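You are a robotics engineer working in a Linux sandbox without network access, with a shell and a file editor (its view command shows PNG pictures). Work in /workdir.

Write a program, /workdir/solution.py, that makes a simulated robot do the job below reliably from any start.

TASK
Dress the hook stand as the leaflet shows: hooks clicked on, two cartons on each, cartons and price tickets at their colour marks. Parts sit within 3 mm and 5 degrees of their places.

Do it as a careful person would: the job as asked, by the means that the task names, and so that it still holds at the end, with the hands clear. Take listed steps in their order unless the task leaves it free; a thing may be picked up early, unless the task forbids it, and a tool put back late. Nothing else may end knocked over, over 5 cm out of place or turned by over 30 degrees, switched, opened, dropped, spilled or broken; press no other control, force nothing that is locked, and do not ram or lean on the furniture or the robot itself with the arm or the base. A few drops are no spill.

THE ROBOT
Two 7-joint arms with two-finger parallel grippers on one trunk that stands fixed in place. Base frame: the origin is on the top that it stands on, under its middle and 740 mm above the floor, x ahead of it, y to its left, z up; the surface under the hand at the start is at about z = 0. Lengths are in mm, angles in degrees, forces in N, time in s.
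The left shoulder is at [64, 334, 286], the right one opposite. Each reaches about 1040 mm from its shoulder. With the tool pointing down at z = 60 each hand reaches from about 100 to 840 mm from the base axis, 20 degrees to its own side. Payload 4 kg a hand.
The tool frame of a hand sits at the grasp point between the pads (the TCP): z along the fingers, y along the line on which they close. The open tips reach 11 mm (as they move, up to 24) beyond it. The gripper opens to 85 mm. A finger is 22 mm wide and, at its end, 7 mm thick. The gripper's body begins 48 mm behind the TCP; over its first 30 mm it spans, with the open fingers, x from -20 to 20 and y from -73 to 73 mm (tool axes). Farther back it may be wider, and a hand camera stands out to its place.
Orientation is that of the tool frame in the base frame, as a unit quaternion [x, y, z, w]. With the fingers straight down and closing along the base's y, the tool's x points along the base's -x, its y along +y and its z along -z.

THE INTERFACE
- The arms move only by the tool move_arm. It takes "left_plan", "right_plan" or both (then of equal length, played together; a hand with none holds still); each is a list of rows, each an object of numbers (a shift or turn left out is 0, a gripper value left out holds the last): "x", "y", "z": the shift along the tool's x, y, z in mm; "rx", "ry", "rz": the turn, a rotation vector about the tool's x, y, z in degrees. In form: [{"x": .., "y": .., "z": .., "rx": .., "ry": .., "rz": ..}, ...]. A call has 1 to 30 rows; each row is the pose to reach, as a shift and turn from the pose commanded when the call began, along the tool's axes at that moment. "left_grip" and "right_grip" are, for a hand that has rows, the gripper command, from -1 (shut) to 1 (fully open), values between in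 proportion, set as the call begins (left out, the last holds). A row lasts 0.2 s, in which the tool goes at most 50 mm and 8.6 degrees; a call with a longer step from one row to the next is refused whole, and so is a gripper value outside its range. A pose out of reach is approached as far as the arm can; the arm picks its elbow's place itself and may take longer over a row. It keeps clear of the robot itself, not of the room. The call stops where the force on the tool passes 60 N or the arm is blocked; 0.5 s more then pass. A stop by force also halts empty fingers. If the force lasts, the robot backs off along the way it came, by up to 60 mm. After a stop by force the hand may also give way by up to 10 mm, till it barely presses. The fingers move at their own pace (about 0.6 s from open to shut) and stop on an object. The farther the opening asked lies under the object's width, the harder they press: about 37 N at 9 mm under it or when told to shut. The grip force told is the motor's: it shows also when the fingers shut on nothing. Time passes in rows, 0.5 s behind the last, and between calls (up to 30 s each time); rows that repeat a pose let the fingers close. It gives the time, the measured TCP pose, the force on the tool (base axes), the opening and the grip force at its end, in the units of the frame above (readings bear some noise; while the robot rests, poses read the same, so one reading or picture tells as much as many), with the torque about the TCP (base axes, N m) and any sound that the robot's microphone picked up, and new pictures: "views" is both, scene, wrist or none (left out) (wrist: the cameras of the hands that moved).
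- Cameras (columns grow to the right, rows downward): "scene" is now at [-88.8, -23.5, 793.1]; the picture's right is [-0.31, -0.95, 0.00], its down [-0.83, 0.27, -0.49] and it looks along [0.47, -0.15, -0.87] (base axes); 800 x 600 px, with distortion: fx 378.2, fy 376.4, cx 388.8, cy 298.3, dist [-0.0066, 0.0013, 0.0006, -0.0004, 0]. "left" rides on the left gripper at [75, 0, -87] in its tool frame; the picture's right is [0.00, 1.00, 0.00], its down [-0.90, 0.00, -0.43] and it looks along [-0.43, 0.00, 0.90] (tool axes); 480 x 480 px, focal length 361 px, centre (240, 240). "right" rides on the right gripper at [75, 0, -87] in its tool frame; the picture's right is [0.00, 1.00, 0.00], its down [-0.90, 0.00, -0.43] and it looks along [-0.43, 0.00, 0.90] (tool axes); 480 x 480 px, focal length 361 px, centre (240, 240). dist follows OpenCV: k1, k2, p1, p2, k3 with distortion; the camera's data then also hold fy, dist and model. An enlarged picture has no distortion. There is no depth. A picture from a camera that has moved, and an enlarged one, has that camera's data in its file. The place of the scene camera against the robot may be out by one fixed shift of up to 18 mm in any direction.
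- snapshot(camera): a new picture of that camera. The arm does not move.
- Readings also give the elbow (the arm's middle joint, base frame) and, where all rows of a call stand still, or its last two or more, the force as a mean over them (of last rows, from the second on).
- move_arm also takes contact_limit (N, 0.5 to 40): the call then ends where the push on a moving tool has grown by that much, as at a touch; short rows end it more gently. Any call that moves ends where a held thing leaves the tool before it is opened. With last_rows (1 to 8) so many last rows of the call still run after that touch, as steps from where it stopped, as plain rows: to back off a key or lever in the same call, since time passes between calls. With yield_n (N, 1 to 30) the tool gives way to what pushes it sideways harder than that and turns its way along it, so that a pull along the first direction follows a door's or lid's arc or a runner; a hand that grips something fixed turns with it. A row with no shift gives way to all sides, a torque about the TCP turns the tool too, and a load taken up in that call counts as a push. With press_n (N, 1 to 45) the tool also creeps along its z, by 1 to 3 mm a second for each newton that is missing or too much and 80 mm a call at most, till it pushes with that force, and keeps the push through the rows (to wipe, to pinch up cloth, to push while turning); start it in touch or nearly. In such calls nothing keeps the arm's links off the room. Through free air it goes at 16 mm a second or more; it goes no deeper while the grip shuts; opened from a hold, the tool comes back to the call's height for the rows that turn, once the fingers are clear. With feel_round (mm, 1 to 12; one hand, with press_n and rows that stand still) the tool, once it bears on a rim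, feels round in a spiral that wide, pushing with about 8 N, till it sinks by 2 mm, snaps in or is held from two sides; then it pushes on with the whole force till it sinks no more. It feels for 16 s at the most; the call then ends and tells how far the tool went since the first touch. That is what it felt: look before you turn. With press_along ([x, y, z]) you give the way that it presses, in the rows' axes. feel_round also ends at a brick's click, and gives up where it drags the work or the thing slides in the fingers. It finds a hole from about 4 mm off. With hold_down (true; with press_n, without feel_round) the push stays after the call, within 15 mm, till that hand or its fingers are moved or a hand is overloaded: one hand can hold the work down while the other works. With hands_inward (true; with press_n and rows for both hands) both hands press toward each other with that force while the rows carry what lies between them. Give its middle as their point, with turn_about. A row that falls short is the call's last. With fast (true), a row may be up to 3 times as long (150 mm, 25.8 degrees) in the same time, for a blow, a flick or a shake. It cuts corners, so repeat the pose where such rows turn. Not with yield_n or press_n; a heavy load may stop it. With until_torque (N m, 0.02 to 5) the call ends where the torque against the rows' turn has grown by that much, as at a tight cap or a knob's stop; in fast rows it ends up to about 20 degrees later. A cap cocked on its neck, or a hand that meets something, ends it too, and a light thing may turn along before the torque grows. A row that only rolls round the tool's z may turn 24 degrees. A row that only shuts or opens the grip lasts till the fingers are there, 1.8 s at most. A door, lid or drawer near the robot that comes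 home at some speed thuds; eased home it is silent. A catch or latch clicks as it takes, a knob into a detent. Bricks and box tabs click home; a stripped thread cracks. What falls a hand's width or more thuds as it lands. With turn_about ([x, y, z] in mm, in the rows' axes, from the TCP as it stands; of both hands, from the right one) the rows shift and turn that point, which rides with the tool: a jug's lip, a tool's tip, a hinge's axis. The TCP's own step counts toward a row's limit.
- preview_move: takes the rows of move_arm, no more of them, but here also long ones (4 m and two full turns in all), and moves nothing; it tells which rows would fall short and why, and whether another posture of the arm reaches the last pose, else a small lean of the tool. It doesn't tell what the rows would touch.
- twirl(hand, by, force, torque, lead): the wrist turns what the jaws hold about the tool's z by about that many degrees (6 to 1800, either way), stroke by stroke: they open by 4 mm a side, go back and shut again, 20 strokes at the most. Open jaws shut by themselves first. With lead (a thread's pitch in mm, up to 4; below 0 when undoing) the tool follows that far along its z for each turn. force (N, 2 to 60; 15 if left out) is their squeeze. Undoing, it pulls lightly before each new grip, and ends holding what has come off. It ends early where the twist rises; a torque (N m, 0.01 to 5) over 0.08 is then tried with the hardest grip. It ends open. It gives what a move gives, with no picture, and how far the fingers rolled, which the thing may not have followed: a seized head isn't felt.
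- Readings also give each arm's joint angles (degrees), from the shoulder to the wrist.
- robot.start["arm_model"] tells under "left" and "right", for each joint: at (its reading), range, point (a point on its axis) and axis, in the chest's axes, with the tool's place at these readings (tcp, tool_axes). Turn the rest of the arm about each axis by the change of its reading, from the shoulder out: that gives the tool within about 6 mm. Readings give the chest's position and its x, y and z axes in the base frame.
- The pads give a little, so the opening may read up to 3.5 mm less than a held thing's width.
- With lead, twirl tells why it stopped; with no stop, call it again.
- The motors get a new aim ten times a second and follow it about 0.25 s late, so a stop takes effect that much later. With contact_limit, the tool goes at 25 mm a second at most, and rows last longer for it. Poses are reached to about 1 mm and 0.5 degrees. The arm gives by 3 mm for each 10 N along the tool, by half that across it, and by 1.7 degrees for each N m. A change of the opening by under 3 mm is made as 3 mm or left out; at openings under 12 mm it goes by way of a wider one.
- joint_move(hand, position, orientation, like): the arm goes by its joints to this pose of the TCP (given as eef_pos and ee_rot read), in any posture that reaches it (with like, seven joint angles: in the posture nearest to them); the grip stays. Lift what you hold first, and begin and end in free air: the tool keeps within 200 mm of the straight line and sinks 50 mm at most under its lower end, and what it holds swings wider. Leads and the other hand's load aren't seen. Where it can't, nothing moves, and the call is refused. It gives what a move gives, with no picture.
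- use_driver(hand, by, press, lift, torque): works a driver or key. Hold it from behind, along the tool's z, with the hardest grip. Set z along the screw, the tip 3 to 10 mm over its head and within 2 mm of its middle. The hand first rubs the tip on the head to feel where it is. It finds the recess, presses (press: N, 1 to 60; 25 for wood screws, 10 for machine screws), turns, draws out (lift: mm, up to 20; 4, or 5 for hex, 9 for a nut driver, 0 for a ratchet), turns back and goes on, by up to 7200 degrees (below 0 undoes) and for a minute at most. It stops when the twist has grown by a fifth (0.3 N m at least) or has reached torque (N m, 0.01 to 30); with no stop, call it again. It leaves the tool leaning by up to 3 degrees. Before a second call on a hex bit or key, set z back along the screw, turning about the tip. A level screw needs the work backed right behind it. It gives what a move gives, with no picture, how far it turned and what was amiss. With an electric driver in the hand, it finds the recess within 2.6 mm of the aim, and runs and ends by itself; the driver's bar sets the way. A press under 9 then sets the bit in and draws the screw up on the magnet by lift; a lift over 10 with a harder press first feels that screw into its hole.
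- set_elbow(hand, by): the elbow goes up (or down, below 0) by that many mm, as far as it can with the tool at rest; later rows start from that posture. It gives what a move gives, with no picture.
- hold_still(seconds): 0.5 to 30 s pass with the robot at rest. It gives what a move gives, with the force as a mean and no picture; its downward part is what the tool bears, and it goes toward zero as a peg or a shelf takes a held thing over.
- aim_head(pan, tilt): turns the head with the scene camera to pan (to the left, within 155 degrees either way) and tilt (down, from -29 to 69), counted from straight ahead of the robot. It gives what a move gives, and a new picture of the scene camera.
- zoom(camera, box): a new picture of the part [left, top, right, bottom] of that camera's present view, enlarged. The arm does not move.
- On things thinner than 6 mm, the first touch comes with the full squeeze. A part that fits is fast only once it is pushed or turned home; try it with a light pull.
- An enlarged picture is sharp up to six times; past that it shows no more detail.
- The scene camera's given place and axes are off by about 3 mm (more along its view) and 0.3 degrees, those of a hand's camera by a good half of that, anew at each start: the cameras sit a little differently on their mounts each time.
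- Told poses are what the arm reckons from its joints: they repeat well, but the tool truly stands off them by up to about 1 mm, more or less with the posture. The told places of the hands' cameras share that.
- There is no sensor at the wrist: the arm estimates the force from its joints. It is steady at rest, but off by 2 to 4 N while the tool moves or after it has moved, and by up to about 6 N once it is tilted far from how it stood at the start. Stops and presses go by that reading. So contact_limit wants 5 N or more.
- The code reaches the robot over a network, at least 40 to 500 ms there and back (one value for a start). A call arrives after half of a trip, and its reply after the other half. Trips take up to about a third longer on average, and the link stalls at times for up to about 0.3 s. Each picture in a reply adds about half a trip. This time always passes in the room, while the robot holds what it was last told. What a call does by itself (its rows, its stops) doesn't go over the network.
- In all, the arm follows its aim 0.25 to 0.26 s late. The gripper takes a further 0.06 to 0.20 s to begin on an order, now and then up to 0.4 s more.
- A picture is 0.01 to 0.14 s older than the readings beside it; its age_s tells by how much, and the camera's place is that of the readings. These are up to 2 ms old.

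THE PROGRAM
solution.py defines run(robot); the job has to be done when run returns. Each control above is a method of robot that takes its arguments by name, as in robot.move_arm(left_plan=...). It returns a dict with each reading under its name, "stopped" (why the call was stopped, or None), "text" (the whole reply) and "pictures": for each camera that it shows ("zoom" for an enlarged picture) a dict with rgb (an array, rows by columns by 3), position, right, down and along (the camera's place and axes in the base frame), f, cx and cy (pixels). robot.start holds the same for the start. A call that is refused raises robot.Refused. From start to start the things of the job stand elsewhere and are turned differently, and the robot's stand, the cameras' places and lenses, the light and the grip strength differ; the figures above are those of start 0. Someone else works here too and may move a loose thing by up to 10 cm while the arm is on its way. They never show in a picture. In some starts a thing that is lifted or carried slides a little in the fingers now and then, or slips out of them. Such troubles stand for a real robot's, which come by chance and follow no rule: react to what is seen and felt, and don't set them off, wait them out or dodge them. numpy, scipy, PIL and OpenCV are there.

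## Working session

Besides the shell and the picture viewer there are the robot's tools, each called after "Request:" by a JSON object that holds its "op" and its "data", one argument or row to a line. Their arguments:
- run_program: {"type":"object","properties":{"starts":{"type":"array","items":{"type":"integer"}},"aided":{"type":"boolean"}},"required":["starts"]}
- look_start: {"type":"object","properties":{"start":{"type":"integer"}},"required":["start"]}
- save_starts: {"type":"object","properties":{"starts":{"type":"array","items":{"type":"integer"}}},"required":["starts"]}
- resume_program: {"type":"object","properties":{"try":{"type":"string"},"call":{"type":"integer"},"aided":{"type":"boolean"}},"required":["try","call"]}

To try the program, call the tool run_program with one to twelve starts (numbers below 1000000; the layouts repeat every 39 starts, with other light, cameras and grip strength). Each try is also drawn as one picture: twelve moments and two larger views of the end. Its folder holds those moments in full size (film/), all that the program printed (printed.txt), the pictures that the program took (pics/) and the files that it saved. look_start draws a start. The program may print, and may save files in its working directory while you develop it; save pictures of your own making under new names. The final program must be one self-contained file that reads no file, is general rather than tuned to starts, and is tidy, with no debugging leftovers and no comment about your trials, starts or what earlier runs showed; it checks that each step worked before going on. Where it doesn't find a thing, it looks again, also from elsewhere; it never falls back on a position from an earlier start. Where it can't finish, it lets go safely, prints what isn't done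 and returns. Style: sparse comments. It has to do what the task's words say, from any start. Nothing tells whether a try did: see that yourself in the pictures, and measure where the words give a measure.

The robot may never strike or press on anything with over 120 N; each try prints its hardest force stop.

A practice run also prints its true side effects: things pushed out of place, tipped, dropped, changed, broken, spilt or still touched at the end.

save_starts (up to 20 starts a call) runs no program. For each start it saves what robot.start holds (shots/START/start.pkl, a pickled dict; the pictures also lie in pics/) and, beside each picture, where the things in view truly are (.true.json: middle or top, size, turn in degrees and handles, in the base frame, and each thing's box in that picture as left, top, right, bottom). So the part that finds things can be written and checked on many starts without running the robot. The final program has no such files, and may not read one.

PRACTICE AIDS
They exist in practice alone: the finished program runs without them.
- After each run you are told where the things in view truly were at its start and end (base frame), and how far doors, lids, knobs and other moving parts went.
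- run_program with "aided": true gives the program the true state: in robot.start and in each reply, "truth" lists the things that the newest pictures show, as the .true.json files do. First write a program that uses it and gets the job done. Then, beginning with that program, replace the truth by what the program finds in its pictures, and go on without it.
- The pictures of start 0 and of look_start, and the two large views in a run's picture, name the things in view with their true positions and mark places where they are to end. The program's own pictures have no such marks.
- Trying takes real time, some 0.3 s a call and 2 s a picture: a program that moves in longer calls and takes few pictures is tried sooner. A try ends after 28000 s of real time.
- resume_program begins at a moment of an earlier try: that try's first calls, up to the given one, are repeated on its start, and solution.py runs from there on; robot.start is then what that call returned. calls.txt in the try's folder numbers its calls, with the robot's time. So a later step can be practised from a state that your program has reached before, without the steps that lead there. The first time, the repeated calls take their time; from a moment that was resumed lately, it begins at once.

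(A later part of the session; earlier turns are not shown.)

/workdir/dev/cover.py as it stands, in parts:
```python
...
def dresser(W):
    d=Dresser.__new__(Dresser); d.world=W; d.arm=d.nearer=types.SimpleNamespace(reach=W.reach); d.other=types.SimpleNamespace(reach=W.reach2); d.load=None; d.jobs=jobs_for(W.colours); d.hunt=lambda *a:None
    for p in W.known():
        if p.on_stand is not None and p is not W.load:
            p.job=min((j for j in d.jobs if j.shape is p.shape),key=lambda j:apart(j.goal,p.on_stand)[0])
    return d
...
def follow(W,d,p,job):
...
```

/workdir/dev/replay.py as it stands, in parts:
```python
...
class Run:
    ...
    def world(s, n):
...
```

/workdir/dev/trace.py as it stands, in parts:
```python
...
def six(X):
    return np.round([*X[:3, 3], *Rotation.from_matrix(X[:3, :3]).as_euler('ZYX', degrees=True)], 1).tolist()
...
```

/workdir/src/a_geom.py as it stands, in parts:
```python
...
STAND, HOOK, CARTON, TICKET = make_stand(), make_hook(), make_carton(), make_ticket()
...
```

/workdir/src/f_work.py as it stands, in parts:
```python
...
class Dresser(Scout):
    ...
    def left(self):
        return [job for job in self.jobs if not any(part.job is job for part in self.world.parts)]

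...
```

```bash
cd /workdir && sed -n 1,420p src/f_work.py
```

```text
# ---------------------------------------------------------------- looking about

def head_search(robot):
    """The head's view and the stand in it; the head turns if the stand isn't in sight."""
    picture, (pan, tilt) = robot.start["pictures"]["scene"], robot.start["head pan, tilt"]
    for turn in (0, 25, -25, 55, -55):
        if turn:
            picture = robot.aim_head(pan=float(pan + turn), tilt=float(tilt))["pictures"]["scene"]
        view = View(picture, camera_of(picture))
        result = find_stand(view, itertools.product(range(160, 520, 110), range(-440, 441, 110)))
        if result.support > 0.5:
            return view, level(result.X, 0.0)
    raise Trouble("the stand is not in sight")


class Scout:
    """Takes one arm about the table, with the other folded out of its way, and keeps the world up to date
    with what its camera sees. It begins with the arm that is nearer to the stand."""

    def __init__(self, robot):
        head, stand = head_search(robot)
        self.arm, self.other = sorted((Arm(robot, side) for side in ("left", "right")),
                                      key=lambda arm: np.linalg.norm(arm.reach.shoulder - stand[:3, 3]))
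        self.world = World(stand, self.arm.reach.shoulder, self.other.reach.shoulder)
        self.world.chart(head)
        self.load, self.in_hand = None, np.eye(4)
        self.nearer, self.came_from = self.arm, self.arm.tool

    def planner(self, *without, idle=False):
        arm, world = (self.other, self.world.swapped()) if idle else (self.arm, self.world)
        partner = None if arm is self.nearer else self.planner(*without, idle=not idle)
        return Planner(arm.reach, world, (self.load, *without), partner)

    def swap_arms(self):
        self.travel(self.arm.reach.home, FULL_GAP)
        self.arm.fold(self.arm.reach.folded)
        self.arm, self.other, self.world = self.other, self.arm, self.world.swapped()
        self.came_from = self.arm.reach.home
        self.arm.fold(self.arm.reach.home)
        if self.arm.view is None:
            self.calibrate()

    def balls(self, opening=None):
        """The hand as it is and as it is about to open or shut, with its load."""
        balls = [hand_balls(gap) for gap in {round(self.arm.gap), round(self.arm.gap if opening is None else opening)}]
        return np.vstack(balls + ([load_balls(self.load.shape, self.in_hand)] if self.load else []))

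    def travel(self, B, opening=None):
        """Go to B by a clear way and take a picture there; if the arm can't follow that way, by another."""
        arm = self.arm
        for detour in (False, True):
            arm.straighten()
            arcs = self.planner().route(arm.tool, B, self.balls(opening), bool(self.load), self.came_from, detour)
            self.came_from = arm.aim = arm.tool
            with contextlib.suppress(OutOfReach):
                arm.fly(arcs, opening)
                note("travel", len(arcs), six(arm.tool), np.round(apart(arm.tool, B), 1), arm.read("joint angles").round())
                if max(apart(arm.tool, B)) < 6:
                    return arm.view
        raise Trouble("the arm falls short")

    def viewpoints(self, target, distance, sides, slants):
        planner, reach, balls = self.planner(), self.arm.reach, self.balls(None if self.load else FULL_GAP)
        for side, slant in itertools.product(sides, slants):
            B = looking(target, distance, side, slant)
            if reach.room(B) > 4 and reach.lean(B) > -14 and lowest(B, balls) > LAYER + 15 and planner.gap(B, balls) > 18:
                yield B

    def go_to_any(self, poses):
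        for B in poses:
            with contextlib.suppress(Trouble):
                return self.travel(B, None if self.load else FULL_GAP)
        return None

    def view_of(self, target, distance, sides, slants):
        """A picture from the first of these viewpoints that the hand gets to."""
        if self.go_to_any(self.viewpoints(target, distance, sides, slants)) is None:
            raise Trouble("there is no place to look from")
        return self.arm.view

    def calibrate(self):
        """Three views of the stand give its place, the camera's seat on the hand and the order of the colours."""
        arm, world = self.arm, self.world
        for _ in range(3):
            S = world.stand
            sides = heading(S) + np.array([-65, 0, 65]) * np.sign(-arm.reach.shoulder[1])
            views = [self.view_of(carry(S, (70, 0, 40)), 430, side + np.array([0, 25, -25, 50, -50]), (30, 20, 40, 10))
                     for side in sides]
            told = views[0].camera
            result = fit(STAND, "stand", S, views, (20, 20, 0.1, 0.02, 0.02, 3), 12,
                         blocks=Boxes(world.things()), mount=(2, 2, 3, 0.2, 0.2, 0.2))
            shown, count = world.marks(views, result.X)
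            colours = [COLOURS[i] for i in shown.argmax(1)]
            plain = len(set(colours)) == len(COLOURS) and all(shown.max(1) > 0.6 * count)
            note("calibrate", six(result.X), np.round(result[1:], 2), colours, shown.max(1).round(), count)
            if result.support > 0.75 and (plain or world.colours):
                world.colours = world.colours or colours
                arm.trim = arm.trim @ inv(told) @ views[0].camera
                world.set_stand(level(result.X, 0.0))
                return views
            self.seek_stand(arm.view)
        raise Trouble("the stand and its marks can't be made out")

    def seek_stand(self, view):
        x, y, _ = carry(self.world.stand, STAND.middle)
        result = find_stand(view, itertools.product((x - 60, x + 60), (y - 60, y + 60)))
        note("seek stand", None if result.X is None else six(result.X), np.round(result[1:], 2))
        if result.support > 0.6:
            self.world.set_stand(level(result.X, 0.0))

    def sight_stand(self, reach=3.0):
        """Measure the stand in the newest picture; false if it isn't where it was."""
        world, view = self.world, self.arm.view
        result = world.measure_stand(view, reach)
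        shown, count = world.marks([view], result.X)
        astray = sum(row.sum() - row[COLOURS.index(colour)] for row, colour in zip(shown, world.colours))
        note("stand", six(result.X), np.round(result[1:], 2), round(astray), count.sum())
        if result.support < 0.64 and result.seen > 30 or astray > max(5, 0.3 * count.sum()):
            return False
        if result.seen > 70:
            world.set_stand(level(result.X, np.clip(result.X[2, 3], -2, 2)))
        return True

    def find_stand_again(self):
        for side in (0, 50, -50):
            S = self.world.stand
            view = self.view_of(carry(S, (60, 0, 40)), 520, (heading(S) + side, heading(S)), (15, 25, 5, 35))
            if not self.sight_stand():
                self.seek_stand(view)
            if self.sight_stand():
                return
        raise Trouble("the stand can't be found")

    def stand_has_moved(self):
        """Whether the newest picture, taken for something else, plainly shows the stand out of its place."""
        result = self.world.measure_stand(self.arm.view, 3.0)
        note("  stand?", np.round(result[1:], 2)) if result.seen > 200 and result.support < 0.6 else None
        return result.seen > 200 and result.support < 0.53

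    def notice(self):
        self.world.check(self.arm.view, [self.load])
        self.world.search([self.arm.view], [self.load])

    def scan(self, views):
        views.append(self.arm.view)
        self.world.check(views[-1])
        self.world.search(views[-6:])
        self.world.chart(views[-1])
        if self.stand_has_moved():
            self.find_stand_again()

    def hunt(self, wanted, limit, views=()):
        """While `wanted()` lists parts, study what may be one of them, or else look over the likeliest places."""
        views = list(views)
        for _ in range(limit):
            parts = wanted()
            if not parts:
                break
            hint = self.world.lead(parts)
            if hint is None:
                self.sweep(parts, views)
            else:
                self.study(hint, views)

    def sweep(self, parts, views):
        world, shoulder = self.world, self.arm.reach.shoulder
        want = world.likely(parts) * (np.linalg.norm(CELLS - shoulder, axis=1) < 900)

        def worth(B):
            view = self.arm.foresee(B)
            novel = min((np.linalg.norm(view.eye - old.eye) / 250 for old in views), default=1.0)
            return want[world.in_sight(view)].sum() * (0.3 + 0.7 * min(novel, 1.0))

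        target = CELLS[cv2.GaussianBlur(want.reshape(GRID.shape[:2]), (0, 0), 4).argmax()] + (0, 0, 20)
        sides = math.degrees(math.atan2(*(target - shoulder)[1::-1])) + np.array([0, 45, -45, 90, -90])
        poses = [B for distance in (430, 500) for B in self.viewpoints(target, distance, sides, (10, 30, 50, -10, -30))]
        for part in parts:
            part.unsearched[np.linalg.norm(CELLS - target, axis=1) < 120] *= 0.5
        if self.go_to_any(sorted(poses, key=worth, reverse=True)[:3]):
            note("sweep", target.round(), len(world.known()))
            self.scan(views)

    def study(self, hint, views):
        """Look at a patch closely and aslant from several sides, until it is made out or proves to be nothing."""
        world, spot, close, count = self.world, hint.spot, [], len(self.world.missing(hint.paint))
        screens = Boxes(world.screens())
        for part in world.missing(hint.paint):
            part.unstudied[np.linalg.norm((CELLS - spot)[:, :2], axis=1) < 70] *= 0.02

        def worth(tool):
            view = self.arm.foresee(tool)
            clear = view.shows(spot + CORNERS * (20, 20, 10), screens).mean()
            return clear * min(55, *(parallax([view, old], spot) for old in close), 99) - apart(tool, self.arm.tool)[1] / 20

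        for _ in range(5):
            poses = sorted(self.viewpoints(spot, 330, range(0, 360, 30), (45, 30, 10, -20, -40, 60)), key=worth, reverse=True)
            if not self.go_to_any(poses[:4]):
                return
            close.append(self.arm.view)
            self.scan(views)
            if len(world.missing(hint.paint)) < count:
                return
            cloud, corner, spot, size = world.carve(close + [hint.view] * (len(close) < 2), hint.paint, spot)
            note("study", hint.paint, spot.round(), size)
            if size < 15 or len(close) > 2 and world.make_out(close, hint.paint, cloud, corner, spot):
                return

    def survey(self):
        """Find the hooks, the cartons and the rack of tickets."""
        world = self.world
        views = self.calibrate()
        for n, view in enumerate(views, 1):
            world.search(views[n:] + views[:n])
            world.chart(view)

        def wanted():
            racked = any(part.shape is TICKET for part in world.known())
            return [part for part in world.parts if part.X is None and not (racked and part.shape is TICKET)]

        self.hunt(wanted, 10, views)


# ---------------------------------------------------------------- the work

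CARTON_SQUEEZE = 5.5
SWING = 1.2
SWUNG = pose(*CARTON.middle, pitch=-0.85) @ pose(*-CARTON.middle)
PRESSER = pose(-1, 0, 28, pitch=20, roll=180) @ pose(-11, 0, -tip_reach(0))
LOOSE = (3, 3, 1.5, 3, 2, 3)
SETTLED = {HOOK: LOOSE, CARTON: (3, 3, 0.4, 0.7, 0.3, 3), TICKET: (1, 1.5, 1.5, 1, 2, 1)}
SLIDES = sorted(itertools.product(range(0, 31, 6), range(-72, 73, 12)), key=lambda s: s[0] + abs(s[1]))


def best_of(plans):
    return max(filter(None, plans), key=lambda plan: plan.worth, default=None)


class Dresser(Scout):
    def __init__(self, robot):
        super().__init__(robot)
        self.jobs, self.trail, self.presses = [], [], Counter()
        self.glimpse, self.shaken = None, False

    def left(self):
        return [job for job in self.jobs if not any(part.job is job for part in self.world.parts)]

    def dress(self):
        """Do the steps in their order; within a step, the job that has been tried least."""
        self.other.fold(self.other.reach.folded)
        self.survey()
        self.jobs, tries = jobs_for(self.world.colours), Counter()
        while self.left():
            step = self.left()[0].step
            job = min((job for job in self.left() if job.step == step), key=lambda job: tries[job.name] // 2)
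            tries[job.name] += 1
            if tries[job.name] > 14:
                raise Trouble(f"the {job.name} can't be fitted")
            note("=====", job.name)
            try:
                self.do(job)
            except Trouble as trouble:
                note("TROUBLE", trouble)
                self.back_out(job)
            if self.load:
                self.put_aside(job)
            if "pop" in self.arm.heard:
                self.doubt_hook(self.arm.heard.pop("pop"))
            if self.shaken or job.step > 0 and all(other.step > job.step for other in self.left()):
                self.inspect()

    def doubt_hook(self, spot):
        """The hook nearest to this spot has come unclicked."""
        hooks = [part for part in self.world.parts if part.shape is HOOK and part.job]
        for hook in sorted(hooks, key=lambda hook: np.linalg.norm(hook.middle - spot))[:1]:
            hook.job, self.shaken = None, bool(self.hung())

    def stand_clear(self):
        """End with nothing in the fingers and the hand well above everything."""
        with contextlib.suppress(Trouble):
            self.retrace()
            if self.load:
                self.put_aside(None)
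        with contextlib.suppress(Trouble):
            if lowest(self.arm.tool, self.balls()) < RAIL_TOP + 40:
                self.travel(raised(self.arm.tool, RAIL_TOP + 50 - lowest(self.arm.tool, self.balls())))

    def do(self, job):
        """Shift, drag or clear the way until the part can be fitted, and fit it."""
        for _ in range(8):
            plan = self.choose(job)
            note("plan", plan.action, plan.part.paint, six(plan.part.X), plan.worth and round(plan.worth, 1), plan.hold and six(plan.hold.tool)[3:], plan.descent and (plan.descent.opening, len(plan.descent.way)), None if plan.spot is None else six(plan.spot))
            if plan.action == "press":
                self.travel(raised(self.world.stand @ job.goal @ PRESSER, 70), 0.0)
                return self.press_home(plan.part, job)
            if plan.action == "swap":
                self.swap_arms()
            elif plan.action == "drag":
                self.drag(plan)
            elif plan.action == "unhang":
                self.unhang(plan)
            elif plan.action == "shift":
                self.take(plan)
                self.lift()
                self.set_down(plan.spot)
            elif self.left()[0].step < job.step:
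                return None
            elif plan.part.shape is CARTON and plan.part.on_stand is not None:
                self.take(plan)
                self.arm.go(self.arm.aim, look=True)
                self.sight_load(SLIDES[:1])
                return self.settle(job)
            else:
                self.take(plan)
                self.lift()
                return self.place(job)

    def place(self, job):
        """Fit the part in the hand; when that goes wrong and it is still held, draw back and try again."""
        for nudge in (0.0, 1.0, -1.0):
            self.check_hold(job)
            try:
                self.approach(job)
                return {HOOK: self.clip_on, CARTON: self.hang, TICKET: self.slot_in}[job.shape](job, nudge)
            except Trouble as trouble:
                note("trouble", trouble)
                self.back_out(job)
                self.glimpse = None
                if not self.load:
                    return

    def choose(self, job):
        world = self.world
        if job.step == 1:
            own = self.hung(job.goal[1, 3], 30)
            beside = [part for part in self.hung(job.goal[1, 3], 130) if part not in own and part.on_stand[0, 3] > np.mean(CARTON_X)]
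            for part in own:
                part.job = None
            if own[:-1] + beside:
                return self.unhanging(own[:-1] + beside)
        kind = [p for p in world.parts if p.shape is job.shape and p.paint == job.paint and p.job is None]
        missing = [part for part in kind if part.X is None]
        if any(part.last_seen is not None for part in missing) or missing == kind:
            self.hunt(lambda: missing if all(part.X is None for part in missing) else [], 10)
        kind = [part for part in kind if part.X is not None]
        if not kind:
            raise Trouble("the part can't be found")
        kind = [part for part in kind if part.on_stand is not None and abs(part.on_stand[1, 3] - job.goal[1, 3]) < 30] or kind
        for part in kind:
            if part.shape is HOOK and HOOK.differs(part.X, world.stand @ job.goal) < 9:
                return Plan("press", part)
        kind = [part for part in kind if world.on_plate(part.middle)] or kind
        plan = self.best_way(kind, job)
        if plan:
            return plan
        over = [other for other in self.hung() if other not in kind and world.on_plate(kind[0].middle, 20)
                and np.linalg.norm((other.middle - kind[0].middle)[:2]) < 130]
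        if over:
            return self.unhanging(sorted(over, key=lambda other: abs(carry(inv(other.X), kind[0].middle)[1]) // 43))
        for part in kind:
            part.forget()
            part.tried = []
        raise Trouble("there is no way to take the part")

    def best_way(self, parts, job):
        """The best plan for one of these parts, or a change of arms if that pays; the nearer arm is preferred."""
        for ways in (self.carries, self.clearings, self.drags):
            own = best_of(ways(parts, job, False))
            if own and own.worth > 0 and own.descent.ease > 4 and self.arm is self.nearer:
                return own
            other = best_of(ways(parts, job, True))
            if other and (not own or other.worth > own.worth + (15 if self.arm is self.nearer else -9)):
                return other._replace(action="swap")
            if own:
                return own
        return None

    def carries(self, parts, job, idle):
        """Plans to take a part straight to its place and, if none is easy, to shift it first."""
        too_early = self.left()[0].step < job.step and self.world.on_plate(parts[0].middle)
        plans = [self.planner(part, idle=idle).direct(part, part.X, job) for part in parts if not too_early]
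        if not any(plan and plan.worth > 10 for plan in plans):
            plans += [self.planner(part, idle=idle).shifting(part, job) for part in parts if part not in self.hung()]
        return plans

    def clearings(self, parts, job, idle):
        """Plans to shift a loose neighbour that stands in the way."""
        for part, other in itertools.product(parts, self.world.known(parts)):
            if part not in self.hung() and other.on_stand is None and np.linalg.norm(other.middle - part.middle) < 160:
                planner = self.planner(part, other, idle=idle)
                if planner.direct(part, part.X, job) or planner.shifting(part, job):
                    yield self.planner(other, idle=idle).shifting(other, None)

    def drags(self, parts, _, idle):
        return [self.planner(part, idle=idle).dragging(part) for part in parts if part not in self.hung()]

    def hung(self, y=0.0, within=math.inf):
        """The cartons that hang about this place along the rail, the foremost first."""
        cartons = [part for part in self.world.known() if part.shape is CARTON and part.on_stand is not None]
        return sorted((part for part in cartons if abs(part.on_stand[1, 3] - y) < within), key=lambda part: -part.on_stand[0, 3])

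    def job_at(self, carton):
        return min((job for job in self.jobs if job.shape is CARTON), key=lambda job: apart(job.goal, carton.on_stand)[0])

    def unhanging(self, cartons):
        """A plan to take off the first of these cartons that has none before it and that the hand gets at."""
        for part in cartons:
            if part is self.hung(part.on_stand[1, 3], 30)[0]:
                plan = self.planner(part).direct(part, part.X, self.job_at(part))
                if plan:
                    return plan._replace(action="unhang")
        raise Trouble("the carton that is in the way can't be taken off")

    def work(self, *legs, **how):
        """Move among things; the way is kept, to back out by it."""
        self.trail.append(self.arm.aim)
        return self.arm.go(*legs, **how)

    def retrace(self):
        while self.trail:
            self.arm.go(self.trail[-1], step=15)
```

```bash
cd /workdir && sed -n 421,840p src/f_work.py
```

```text
            self.trail.pop()

    def back_out(self, job):
        """Back to free air. A part that has left the fingers is looked for at its place, else it counts as lost."""
        arm, where = self.arm, self.arm.tool @ self.in_hand
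        for _ in range(3):
            with contextlib.suppress(Trouble):
                arm.wait()
                self.retrace()
                break
        self.trail = []
        if self.load and not arm.holding():
            part, self.load = self.load, None
            part.forget()
            part.last_seen = where[:3, 3] * (1, 1, 0)
            note("dropped", part.last_seen.round())
            self.shaken |= self.world.on_plate(part.last_seen, 120) and bool(self.hung())
            with contextlib.suppress(Trouble):
                if job and part.shape is job.shape and np.linalg.norm((where - self.world.stand @ job.goal)[:2, 3]) < 90:
                    self.view_of(carry(self.world.stand @ job.goal, part.shape.middle), 300, [heading(self.world.stand)], (35, 45, 25))
                    self.examine(part, job)

    def confirm(self, part, X, top, opening):
        """Measure a part from the pose `top` above its hold or, if it isn't seen well from there, from elsewhere."""
        arm, world = self.arm, self.world
        screens = Boxes(world.screens([part]))

        def shown(tool):
            view = arm.foresee(tool)
            return min(0.6, view.shows(carry(X, part.shape.hull), screens).mean()) * shows_face(view, part.shape, X)

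        if shown(top) > 0.55:
            self.travel(top, opening)
        else:
            sides = math.degrees(math.atan2(*(top @ CAMERA - X)[1::-1, 3])) + np.array([0, 40, -40, 90, -90, 180])
            poses = sorted(self.viewpoints(part.middle, 330, sides, (25, 40, 10, 55)), key=shown, reverse=True)
            if not self.go_to_any(poses[:4]):
                raise Trouble("there is no place to look from")
        if self.stand_has_moved():
            self.find_stand_again()
            raise Trouble("the stand has been moved")
        self.notice()
        if part.X is None:
            raise Trouble("the part has gone")
        result = world.measure(part, part.X, [arm.view], 3.0)
        note("  part", six(result.X), np.round(result[1:], 2), round(part.shape.differs(X, result.X), 1))
        if not is_likely(result, part.shape):
            part.forget()
            raise Trouble("the part is not as it seemed")
        part.X = result.X
        return min((part.X @ twin for twin in part.shape.twins), key=lambda Y: apart(X, Y)[1])

    def reach_for(self, plan):
        """Look at the part once more and go down to its hold; tells its pose."""
        arm, part, hold, X, descent = self.arm, plan.part, plan.hold, plan.X, plan.descent
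        part.tried.append(X @ hold.tool)
        for _ in range(3):
            before, X = X, self.confirm(part, X, descent.way[-1], descent.opening)
            shift, planner = part.shape.differs(before, X), self.planner(part)
            descent = planner.taking(part.shape, X, hold) if hold.width else planner.pressing(X, hold)
            if descent.ease < 0.3:
                raise Trouble("there is no room for the hand")
            if shift < 10:
                break
        else:
            raise Trouble("the part doesn't stay in its place")
        tool, *way, top = descent.way
        if max(apart(arm.tool, top)) > 15:
            self.travel(top, descent.opening)
        elif abs(descent.opening - arm.gap) > 3 or shift > 3:
            arm.go(top, opening=descent.opening)
        self.trail = [top]
        for M in way[::-1] + [tool] * (hold.width > 0):
            first = between(arm.aim, M, min(1.0, 25 / max(apart(arm.aim, M)[0], 1)))
            if arm.go(first, M, touch=8) and apart(arm.tool, M)[0] > 2:
                part.forget()
                raise Trouble("the hand met something")
            self.trail.append(M)
        return X

    def take(self, plan):
        arm, part, hold = self.arm, plan.part, plan.hold
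        self.reach_for(plan)
        tool, opening = self.trail.pop(), arm.gap
        arm.fingers(hold.width - CARTON_SQUEEZE if part.shape is CARTON else 0.0)
        if part.shape is TICKET and arm.gap > hold.width + 0.4:
            arm.fingers(arm.gap + 6)
            arm.fingers(0.0)
        note("  gap", arm.gap, arm.read("finger_force"), np.round(apart(arm.tool, tool), 1))
        if not arm.holding() or abs(arm.gap - hold.width) > 4:
            arm.fingers(opening)
            part.forget()
            raise Trouble("the grip missed")
        self.load, self.in_hand, self.glimpse, part.on_stand, part.job = part, inv(hold.tool), None, None, None

    def drag(self, plan):
        arm, part, hold = self.arm, plan.part, plan.hold
        X = self.reach_for(plan)
        goal = plan.spot @ inv(plan.X) @ X
        if not arm.go(raised(X @ hold.tool, 2), raised(X @ hold.tool, -5), touch=6) or (arm.tool - X @ hold.tool)[2, 3] > 4:
            part.forget()
            raise Trouble("the finger tips did not come to bear on the part")
        start = raised(arm.aim, -2.5)
        note("  bear", six(inv(X @ hold.tool) @ arm.tool), arm.read("force"))
        arm.go(start, line(start, goal @ inv(X) @ start, 5, 3), step=5)
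        note("  drawn", arm.read("force"))
        part.X, part.on_stand, part.spread = goal, None, LEANING
        self.trail = (self.planner(part).pressing(goal, hold).way or [None, *self.trail[::-1]])[:0:-1]
        self.retrace()
        part.forget()

    def unhang(self, plan):
        arm, job, x = self.arm, self.job_at(plan.part), plan.part.on_stand[0, 3]
        self.take(plan)
        arm.go(arm.aim, look=True)
        self.sight_load(SLIDES[:1])
        self.trail = [self.planner().gate(job, inv(self.in_hand))]
        if arm.go(self.bring(raised(hanging(x, job.goal[1, 3]), 3.5)), self.bring(job.near), touch=6):
            self.trail = []
            part = self.let_go(job)
            self.withdraw(45, 35)
            self.examine(part, job)
            raise Trouble("the carton won't come off")
        self.retrace()
        self.put_aside(job)

    def lift(self):
        arm = self.arm
        if arm.go(between(arm.aim, self.trail[-1], min(1.0, 14 / apart(arm.aim, self.trail[-1])[0])), touch=14):
            arm.fingers(arm.gap + 10)
            self.load = None
            raise Trouble("the part is stuck")
        self.trail[0] = raised(self.trail[0], max(0.0, LAYER + 30 - lowest(self.trail[0], self.balls())))
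        arm.go(*self.trail[::-1], step=30, look=True)
        self.trail = []
        self.sight_load()

    def lies_as_before(self):
        """Whether the print on the part in the hand is where the camera saw it last."""
        if self.arm.gap < 1.2:
            raise Trouble("the part has left the fingers")
        if self.glimpse is None or self.load.shape is HOOK:
            return False
        return same_print(self.glimpse[0], self.arm.view, self.load.shape.drawn.at(self.glimpse[1])[0])

    def sight_load(self, slides=SLIDES):
        """Measure how the part lies in the fingers."""
        arm, part, view, still = self.arm, self.load, self.arm.view, self.lies_as_before()
        tool, squeeze = view.camera @ inv(arm.mount), np.eye(4)
        pads, before = tool @ pose(z=tip_reach(arm.gap) - 6), tool @ self.in_hand
        round_it = {"blocks": Boxes(self.world.screens([part])), "alike": self.world.alike(part)}
        closing = np.abs(self.in_hand[1, :3]).argmax()
        spread, reach = np.array([4, 4, 4, *[3 if part.shape is TICKET and closing else 0.7] * 3]), 4.0
        spread[[closing, closing + 3]] = 1.5, 6
        if still:
            spread, reach = np.minimum(spread, 0.3), 2.0
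        if part.shape is CARTON:
            squeeze[closing, closing] = min(1.0, arm.gap / (2 * CARTON.solid.halves[0, closing]))
        fits = []
        for sink, pitch in slides[:1] if still else slides:
            X = raised(pads @ pose(pitch=pitch) @ inv(pads) @ before, -sink)
            fits.append(fit(part.shape, part.paint, X @ squeeze, [view], spread, reach, frame(pads[:3, 3], X[:3, :3]), **round_it))
            if fits[-1].support > 0.85 and fits[-1].fill > 0.5 and fits[-1].seen > 45:
                break
        best = max(fits, key=lambda result: merit(result) + 0.08 * (result is fits[0]) - 5 / (result.seen + 1))
        X = best.X @ inv(squeeze)
        note("  load", still, six(inv(before) @ X), np.round(best[1:], 2), len(fits))
        if not is_likely(best, part.shape):
            self.glimpse = None
            raise Trouble("the part can't be made out in the hand")
        part.X, self.in_hand, self.glimpse = X, inv(tool) @ X, (view, X)

    def hold(self):
        return Hold(inv(self.in_hand), round(self.arm.gap), 0.0)

    def bring(self, on_stand):
        return self.world.stand @ on_stand @ inv(self.in_hand)

    def check_hold(self, job):
        if self.planner().fitting(job, self.hold()) < 1:
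            raise Trouble("the part can't be fitted as it is held")

    def approach(self, job):
        """Bring the part before its place, and line it up by the camera."""
        self.travel(self.planner().gate(job, inv(self.in_hand)))
        self.sight_load()
        if not self.sight_stand(7.0):
            self.find_stand_again()
            raise Trouble("the stand has been moved")
        self.notice()
        self.check_hold(job)
        self.work(self.bring(job.near), step=25, look=True)
        self.line_up(job.near)

    def line_up(self, on_stand):
        """Close to the stand: see that the part hasn't slid, and correct its pose."""
        for _ in range(4):
            if self.load.shape is HOOK:
                self.sight_load()
            elif not self.lies_as_before():
                before = self.in_hand
                self.sight_load(SLIDES[:1])
                if self.load.shape.differs(before, self.in_hand) > 2.5:
                    raise Trouble("the part has slid")
            self.load.X = self.arm.tool @ self.in_hand
            if not self.sight_stand():
                raise Trouble("the stand is not where it was")
            error = self.load.shape.differs(self.load.X, self.world.stand @ on_stand)
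            note("  line up", six(inv(self.world.stand @ on_stand) @ self.load.X), round(error, 1))
            if error < 2.5:
                return
            if self.arm.go(self.bring(on_stand), touch=6, look=True):
                raise Trouble("the part met something")
        raise Trouble("the part won't line up")

    def let_go(self, job):
        part = self.load
        self.arm.fingers(self.arm.gap + RELEASE[part.shape] + (part.shape is CARTON))
        part.X, part.on_stand = self.world.stand @ job.goal, job.goal
        self.load, self.trail = None, []
        return part

    def clip_on(self, job, nudge):
        arm, shift = self.arm, pose(0.6 * nudge)
        if self.work(self.bring(raised(job.near @ shift, -2)), self.bring(raised(job.goal @ shift, HOOK_LET_GO)), touch=7):
            raise Trouble("the hook caught on the rail")
        part = self.let_go(job)
        arm.go(raised(arm.aim, 45), step=15)
        self.press_home(part, job)

    def press_home(self, part, job):
        """Push the clip down with shut fingers until it clicks."""
        arm, world = self.arm, self.world
        arm.go(raised(world.stand @ job.goal @ PRESSER, 25), opening=0, look=True)
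        self.examine(part, job)
        if part.X is None or HOOK.differs(part.on_stand, job.goal) > 9:
            raise Trouble("the hook doesn't sit on the rail")
        presser = world.stand @ job.goal @ PRESSER
        arm.heard.pop("snap", None)
        for force in (24, 34):
            self.work(raised(presser, 6), raised(presser, -force / 2), touch=force)
            note("  press", six(inv(presser) @ arm.tool), arm.read("force"), list(arm.heard))
            self.retrace()
            self.presses[job.name] += HOOK.differs(part.on_stand, job.goal) < 2.5
            if "snap" in arm.heard or self.presses[job.name] > 3:
                part.job, part.on_stand, part.X = job, job.goal, world.stand @ job.goal
                return arm.go(raised(presser, 50), opening=60)
        raise Trouble("the hook did not click")

    def hang(self, job, nudge):
        shift = pose(z=nudge)
        if self.work(self.bring(job.near @ shift @ pose(-2)), self.bring(self.threaded(job) @ shift), touch=6, look=True):
            raise Trouble("the carton caught on the hook")
        self.settle(job)

    @staticmethod
    def threaded(job):
        """Let go, a carton swings forward a little, as it bears on the sloping wire."""
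        return job.goal @ pose(-SWING, 0, 3.5)

    def settle(self, job):
        arm, threaded = self.arm, self.threaded(job)
        self.line_up(threaded)
        arm.go(self.bring(threaded), self.bring(raised(threaded, -3.7)), step=2)
        part = self.let_go(job)
        self.withdraw(45, 35)
        self.accept(part, job)

    def slot_in(self, job, nudge):
        """Lower the ticket; where it meets the slot's rim, try a little farther back and forward."""
        arm = self.arm
        self.trail.append(arm.aim)
        for shift in (-0.8, -1.6, 0.0, -2.4, 0.8):
            goal = job.goal @ pose(shift, yaw=2 * nudge)
            arm.go(self.bring(raised(goal, 13)), self.bring(raised(goal, -0.5)), touch=10)
            height = (inv(self.world.stand @ job.goal) @ arm.tool @ self.in_hand)[2, 3]
            note("  slot", shift, round(height, 1), arm.read("force"))
            if height < 3:
                break
            arm.go(raised(arm.aim, 5))
        else:
            raise Trouble("the ticket caught on its slot")
        part = self.let_go(job)
        self.withdraw(30, 70)
        self.accept(part, job)

    def withdraw(self, back, up):
        clear = self.arm.aim @ pose(z=-back)
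        self.trail = [raised(clear, up), clear]
        self.arm.go(clear, raised(clear, up), step=15, look=True)
        self.trail = []

    def set_down(self, spot):
        arm, part = self.arm, self.load
        self.travel(hover(spot @ inv(self.in_hand), self.balls(), 30))
        self.sight_load()
        self.notice()
        tool = spot @ inv(self.in_hand)
        if self.planner().taking(part.shape, raised(spot, 8), self.hold(), extras=(14,)).ease < 1:
            raise Trouble("there is no room to set the part down")
        self.work(raised(tool, arm.aim[2, 3] - tool[2, 3] - 15), raised(tool, 15), step=20)
        arm.go(raised(tool, -0.3), touch=6)
        self.release(spot)

    def release(self, X):
        arm, part = self.arm, self.load
        arm.fingers(min(arm.gap + 14, FULL_GAP))
        part.X, part.spread, self.load = X, RESTING, None
        arm.go(raised(arm.aim, 35), step=10)
        arm.go(self.trail[0], look=True)
        self.trail = []
        self.notice()

    def put_aside(self, job):
        """Set the held part down on a free place: properly if it can be made out, else by touch."""
        part = self.load
        spots = self.planner().free_spots(self.arm.tool[:3, 3])
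        ways = [functools.partial(self.park, spots, onward, rest) for onward in (job, None) for rest in part.shape.rests]
        for way in ways + [functools.partial(self.lay_down, cell) for cell in (*spots[:4], None)]:
            try:
                way()
            except Trouble as trouble:
                note("aside", trouble)
                self.back_out(job)
            if not self.load:
                return
        raise Trouble("there is nowhere to set the part down")

    def park(self, spots, job, rest):
        job = job if job and job.shape is self.load.shape else None
        spot = self.planner().parking(self.load, self.hold(), rest, spots, job)
        if spot is not None:
            self.set_down(spot)

    def lay_down(self, cell):
        """Lower the part until it touches, at this place or else where the hand is."""
        arm, part = self.arm, self.load
        if cell is not None:
            self.travel(moved(arm.tool, cell + (0, 0, 220) - arm.tool[:3, 3]))
        if self.world.depth_on_top(arm.tool[:3, 3]) < 50:
            raise Trouble("the hand is not over the top")
        self.work(raised(arm.aim, -lowest(arm.aim, hand_balls(arm.gap))), touch=6)
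        self.release(arm.tool @ self.in_hand)
        part.forget()

    def examine(self, part, job, views=None):
        """Measure a part at or near its place on the stand; if it isn't there, it counts as lost."""
        world, y = self.world, job.goal[1, 3]
        part.X = world.stand @ job.goal
        if views is None:
            self.sight_stand()
        starts = {HOOK: [job.goal @ pose(0, 0, z, pitch=pitch) for z in (8, 14, 20) for pitch in (0, 15)],
                  CARTON: [hanging(x, y) @ pose(yaw=yaw) for yaw in (0, 22, -22) for x in range(14, int(HOOK_TIP), 6)],
                  TICKET: [job.goal @ pose(0, 0, z, roll=roll) for z in (0, 4, 9) for roll in (0, 8, -8)]}[part.shape]
        taken = [other.X for other in world.known([part]) if other.on_stand is not None and other.shape is part.shape]
        fits = []
        settled = job.goal @ SWUNG if part.shape is CARTON else job.goal
        for start, spread in [(settled, SETTLED[part.shape]), *((start, LOOSE) for start in starts)]:
            fits.append(world.measure(part, world.stand @ start, views or [self.arm.view], 3.5, spread))
            if any(part.shape.differs(other, fits[-1].X) < 19 for other in taken):
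                fits.pop()
            elif fits[-1].support > 0.8 and fits[-1].fill > 0.5:
                break
        best = max(fits, key=lambda result: merit(result) + 0.08 * (result is fits[0]), default=Fit(None, 0.0, 0, 0.0))
        note("  examine", job.name, None if best.X is None else six(inv(world.stand @ job.goal) @ best.X), np.round(best[1:], 2), len(fits))
        if not is_likely(best, part.shape) or best is not fits[0] and best.support < 0.65 or not world.can_be(part.shape, best.X):
            part.forget()
        else:
            part.X, part.on_stand, part.spread = best.X, inv(world.stand) @ best.X, LOOSE

    def accept(self, part, job, views=None):
        """Count the job as done if the part sits right (a ticket can't sit too low). A measure from one picture,
        or of a half hidden carton, is trusted less."""
        self.examine(part, job, views)
        part.job = None
        if part.X is not None:
            sunk = max(0.0, (job.goal - part.on_stand)[2, 3]) if part.shape is TICKET else 0.0
            distance, angle = apart(raised(part.on_stand, sunk), job.goal, part.shape.middle)
            note("  off", np.round(carry(part.on_stand, part.shape.middle) - carry(job.goal, part.shape.middle), 1), round(angle, 1))
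            hidden = part.shape is CARTON and self.hung(part.on_stand[1, 3], 30)[0] is not part
            if max(distance / 2.6, angle / 4.3) < (2 if not views else 1.5 if hidden else 1):
                part.job = job

    def look_over(self, ys, distance):
        """Three views of the stand from the front, aimed at these places along it."""
        views = []
        for y, side, slant in zip(ys, (-25, 0, 25), (50, 20, 50)):
            S = self.world.stand
            with contextlib.suppress(Trouble):
                views.append(self.view_of(carry(S, (60, y, 90)), distance, heading(S) + np.array([side, 0]), (slant, 35, 20)))
                if not self.sight_stand(5.0):
                    self.find_stand_again()
                    views = [self.arm.view]
                self.notice()
        return views

    def inspect(self):
        """Measure the cartons and tickets; those that don't sit right, also at a closer look, are to be done again."""
        done, self.shaken = [(part, part.job) for part in self.world.parts if part.job and part.shape is not HOOK], False
        for ys, distance in [((-100, 0, 100), 370), *(((y, y, y), 300) for y in STATIONS)]:
            doubted = [(part, job) for part, job in done if distance > 300 or not part.job and job.goal[1, 3] == ys[0]]
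            views = self.look_over(ys, distance) if doubted else []
            for part, job in doubted if views else ():
                self.accept(part, job, views)


def run(robot):
    try:
        dresser = Dresser(robot)
    except (Trouble, robot.Refused) as trouble:
        print(f"Nothing is done: {trouble}.")
        return
    try:
        dresser.dress()
    except Trouble as trouble:
        print(f"Stopped: {trouble}.")
    finally:
        dresser.stand_clear()
    undone = [job.name for job in dresser.left()] if dresser.jobs else ["all of it"]
    print(f"Not done: {', '.join(undone)}." if undone else "The stand is dressed.")
```

```bash
cd /workdir && cat dev/replay.py | head -120; cat dev/trace.py; cat dev/tr.sh; ls runs 2>/dev/null | tail -5; ls -d */ 
```

```text
"""Replays a run's replies through the run's own solution.py; keeps, for each picture, the view and the world as it stood after it."""
import sys, pickle, copy, os, re
sys.path.insert(0, '/workdir/dev')
import lib
from lib import *
def snapshots(run):
    cache = f'/tmp/snap_{run}.pkl'; stop = int(os.environ.get('UPTO', 10 ** 6))
    if not os.path.exists(cache):
        src = open(f'/workdir/runs/{run}/solution.py').read().split('# ---- development only')[0]
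        G = dict(note=lambda *a: None, six=six, __name__='old'); exec(src, G)
        R = Fake(run); out = {}; D = []
        kinds = {G['HOOK']: 'hook', G['CARTON']: 'carton', G['TICKET']: 'ticket'}
        class Tap:
            start, Refused = R.start, R.Refused
            def __getattr__(s, name):
                def call(**a):
                    keep()
                    if R.i > stop: raise KeyboardInterrupt
                    return getattr(R, name)(**a)
                return call
        def keep():
            if not D or not hasattr(D[0], 'world'): return
            d = D[0]; v = d.arm.view; r = R.log[min(R.i, len(R.log) - 1)][2]
            if v is None or d.arm.side not in (r.get('pictures') or {}): return
            out[R.i] = dict(side=d.arm.side, camera=v.camera, balance=v.balance, hand=v.hand, tool=v.camera @ inv(d.arm.mount), gap=d.arm.gap, stand=d.world.stand, in_hand=d.in_hand,
                world={k: copy.deepcopy(getattr(d.world, k)) for k in ('bare', 'top', 'room', 'strangers', 'colours', 'pockets') if hasattr(d.world, k)}, shoulder=d.arm.reach.shoulder, mount=d.arm.mount,
                parts=[(kinds[p.shape], p.paint, p.X, p is d.load, p.on_stand) for p in d.world.parts])
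        init = G['Scout'].__init__
        def hook(s, robot): D.append(s); init(s, robot)
        G['Scout'].__init__ = hook
        G['print'] = lambda *a: None; G['Dresser'].stand_clear = lambda s: None
        try: G['run'](Tap())
        except BaseException as e: print('replay ended:', repr(e)[:100]); keep()
        pickle.dump(out, open(cache, 'wb'))
    return pickle.load(open(cache, 'rb'))
SH = dict(hook=HOOK, carton=CARTON, ticket=TICKET)
class Run:
    def __init__(s, run):
        s.snap, s.log = snapshots(run), replies(run)
    def view(s, n):
        d = s.snap[max(m for m in s.snap if m <= n)]; n = max(m for m in s.snap if m <= n); v = View(s.log[n][2]['pictures'][d['side']], d['camera'], d['balance'], Arm.fingers_at(d['tool'], d['gap'])); v.d = d
        return v
    def world(s, n):
        d = s.snap[max(m for m in s.snap if m <= n)]; b = np.array([60., -330 if d['side'] == 'right' else 330, 286]); W = World(d['stand'], b, b * (1, -1, 1)); W.load = None
        W.top = (d['stand'][:2, 3] + (-490, -700), d['stand'][:2, 3] + (250, 700))
        if 'world' in d:
            W = World(d['stand'], d['shoulder'], d['shoulder'] * (1, -1, 1)); W.load = None
            for k, x in d['world'].items(): setattr(W, k, x)
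        W.reach = Reach(s.log[0][2]['arm_model'][d['side']], np.array(s.log[0][2]['chest position']))
        W.reach2 = Reach(s.log[0][2]['arm_model']['left' if d['side'] == 'right' else 'right'], np.array(s.log[0][2]['chest position']))
        for p, (k, c, X, held, on) in zip(W.parts, d['parts']):
            p.X, p.on_stand = X, on
            if held: W.load = p
        return W
    def show(s, n, k=1.25):
        n = max(m for m in s.snap if m <= n)
        v, W = s.view(n), s.world(n); im = draw(v, [], k)
        for p in W.known():
            im = np.where((d := draw(v, [(p.shape, p.X, (255, 0, 255) if p is W.load else (255, 255, 0))], k, blocks=Boxes(W.screens([p])))) != draw(v, [], k), d, im)
        im = np.where((d := draw(v, [(STAND, W.stand, (0, 255, 0))], k, blocks=Boxes(W.things()))) != draw(v, [], k), d, im)
        im = im[::-1, ::-1].copy(); cv2.putText(im, str(n), (5, 20), 0, .7, (255, 255, 255), 2)
        return im
if __name__ == '__main__':
    r = Run(sys.argv[1]); ns = [int(a) for a in sys.argv[2:]]; k = 1.25 if len(ns) < 7 else .94
    grid([r.show(n, k) for n in ns], 3 if len(ns) < 7 else 4)


# ---- development only: record and trace
import pickle as _pickle, time as _time, traceback as _tb
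_run = run
class _Tap:
    def __init__(s, robot):
        s.r, s.Refused, s.start, s.log, s.n = robot, robot.Refused, robot.start, [], 0
        s.keep('start', {}, robot.start)
    def keep(s, name, args, reply):
        r = dict(reply)
        if r.get('pictures'):
            r['pictures'] = {k: dict(p, rgb=cv2.imencode('.png', np.ascontiguousarray(p['rgb']))[1]) for k, p in r['pictures'].items()}
        with open('replies.pkl', 'ab') as f: _pickle.dump((name, args, r), f)
    def __getattr__(s, name):
        def call(**args):
            if s.n > 900 or _time.process_time() > 700: raise RuntimeError('dev cap')
            try:
                reply = getattr(s.r, name)(**args)
            except s.Refused as e:
                s.keep(name, args, {'refused': str(e)}); note('REFUSED', name, str(e)[:200]); raise
            s.n += 1; _T['n'] = s.n; _T['clock'] = reply.get('clock', _T['clock'])
            s.keep(name, args, reply)
            h = [l for l in reply.get('text', '').split('\n') if l.startswith('heard')]
            if reply.get('stopped') or h: note('  !', (reply.get('stopped') or '')[:150], h)
            return reply
        return call
_T = dict(n=0, clock=0)
def note(*a):
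    with open('trace.txt', 'a') as f: print(f"[{_T['n']:3d} {_T['clock']:6.1f}]", *a, file=f)
import warnings as _w; _w.simplefilter('ignore'); np.set_printoptions(suppress=True, linewidth=200)
def six(X):
    return np.round([*X[:3, 3], *Rotation.from_matrix(X[:3, :3]).as_euler('ZYX', degrees=True)], 1).tolist()
def run(robot):
    t = _time.process_time()
    try:
        _run(_Tap(robot))
    except Exception:
        note(_tb.format_exc()); print(_tb.format_exc())
    print('calls', _T['n'], 'clock', _T['clock'], 'cpu', round(_time.process_time() - t))
#!/bin/bash
# tr.sh RUN [from] [to]: the main lines of a trace
awk -F'[][ ]+' -v a=${2:-0} -v b=${3:-99999} '$2>=a && $2<=b' /workdir/runs/$1/trace.txt | grep -E "=====|dropped|made out|TROUBLE|trouble|aside|plan |lost|bear|HARNESS|left the tool|$4xxxx" | grep -v "trouble harness" | sed -E 's/; the commanded.*one//; s/stopped in row [0-9]+ \([a-z]+ hand\): //' | cut -c1-175
031_start33
031_start34
031_start35
031_start36
031_start37
__pycache__/
dev/
pics/
runs/
shots/
src/
start0/
```

```bash
cd /workdir && export OMP_NUM_THREADS=1 && cat > /tmp/t26.py <<'EOF'
import sys,time; sys.path.insert(0,'/workdir/dev')
from cover import *
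r=Run('031_start26')
W=r.world(374); d=dresser(W)
print([j.name for j in d.left()])
for p in W.parts:
    if p.shape is TICKET: print(p.paint, None if p.X is None else six(p.X), p.job and p.job.name)
for job in d.left():
    p=[q for q in W.parts if q.shape is job.shape and q.paint==job.paint][0]
    if p.X is None: continue
    t=time.process_time()
    print(job.name, follow(d.world,d,p,job), round(time.process_time()-t))
    p.job=job; p.on_stand=job.goal; p.X=W.stand@job.goal
EOF
python3 /tmp/t26.py; dev/tr.sh 031_start26 340 420
```

```text
['red ticket', 'green ticket', 'blue ticket', 'yellow ticket']
red [-28.4, 105.8, 7.6, 9.3, 0.4, -0.1] None
green [42.8, 113.9, 7.5, 7.2, 0.3, 0.5] None
blue [-65.2, 97.9, 6.5, 8.4, 0.3, -0.1] None
yellow [8.7, 109.2, 7.8, 2.4, 0.2, 0.6] None
red ticket ['swap-5', 'shift-5', 'swap24', 'fit24'] 7
green ticket ['shift2', 'fit24'] 2
blue ticket ['swap-1', 'shift-1', 'swap24', 'fit24'] 5
yellow ticket ['FAIL there is no way to take the part'] 2
[340  632.9] ===== front yellow carton
[349  654.4]   made out 372 yellow [225.2, 208.8, -0.6, -179.5, -0.1, -0.0]
[349  654.4] plan fit yellow [225.2, 208.8, -0.6, -179.5, -0.1, -0.0] 24.0 [0.0, 20.0, 180.0] (76, 2) None
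[375  700.9] ===== red ticket
[375  700.9] TROUBLE there is no way to take the part
[376  710.3] ===== red ticket
[391  736.0]   made out 176 red [-26.7, 103.2, 6.4, 11.1, -4.7, -3.0]
[391  736.0] plan shift red [-26.7, 103.2, 6.4, 11.1, -4.7, -3.0] -10.5 [0.0, 52.0, 180.0] (60, 2) [220.0, 220.0, 0.0, 0.2, 0.0, 0.0]
[393  743.4] TROUBLE there is no room for the hand
[394  745.2] ===== green ticket
[394  745.2] plan shift green [42.3, 114.2, 7.7, 8.4, 0.4, 0.2] 2.0 [-180.0, -24.0, -180.0] (72, 2) [220.0, 220.0, 0.0, 0.2, 0.0, 0.0]
[415  785.8] plan fit green [220.0, 220.0, 0.0, 0.2, 0.0, 0.0] 24.0 [0.0, 30.0, 180.0] (72, 2) None
[417  791.6]   lost green [220.0, 220.0, 0.0, 0.2, 0.0, 0.0] [ 0.19 88.   -0.33]
[417  791.6] TROUBLE the part has gone
[418  793.4] ===== green ticket
```

```bash
cd /workdir && export OMP_NUM_THREADS=1 && UPTO=400 python3 dev/replay.py 031_start26 8 20 374 392 396 400; ls runs/031_start26/ runs/031_start26/film | head -40
```

```text
runs/031_start26/:
calls.txt
film
film.png
pics
printed.txt
replies.pkl
solution.py
trace.txt

runs/031_start26/film:
00_0s.png
01_59s.png
02_106s.png
03_171s.png
04_271s.png
05_414s.png
06_639s.png
07_792s.png
08_983s.png
09_1216s.png
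10_1503s.png
11_1817s.png
```

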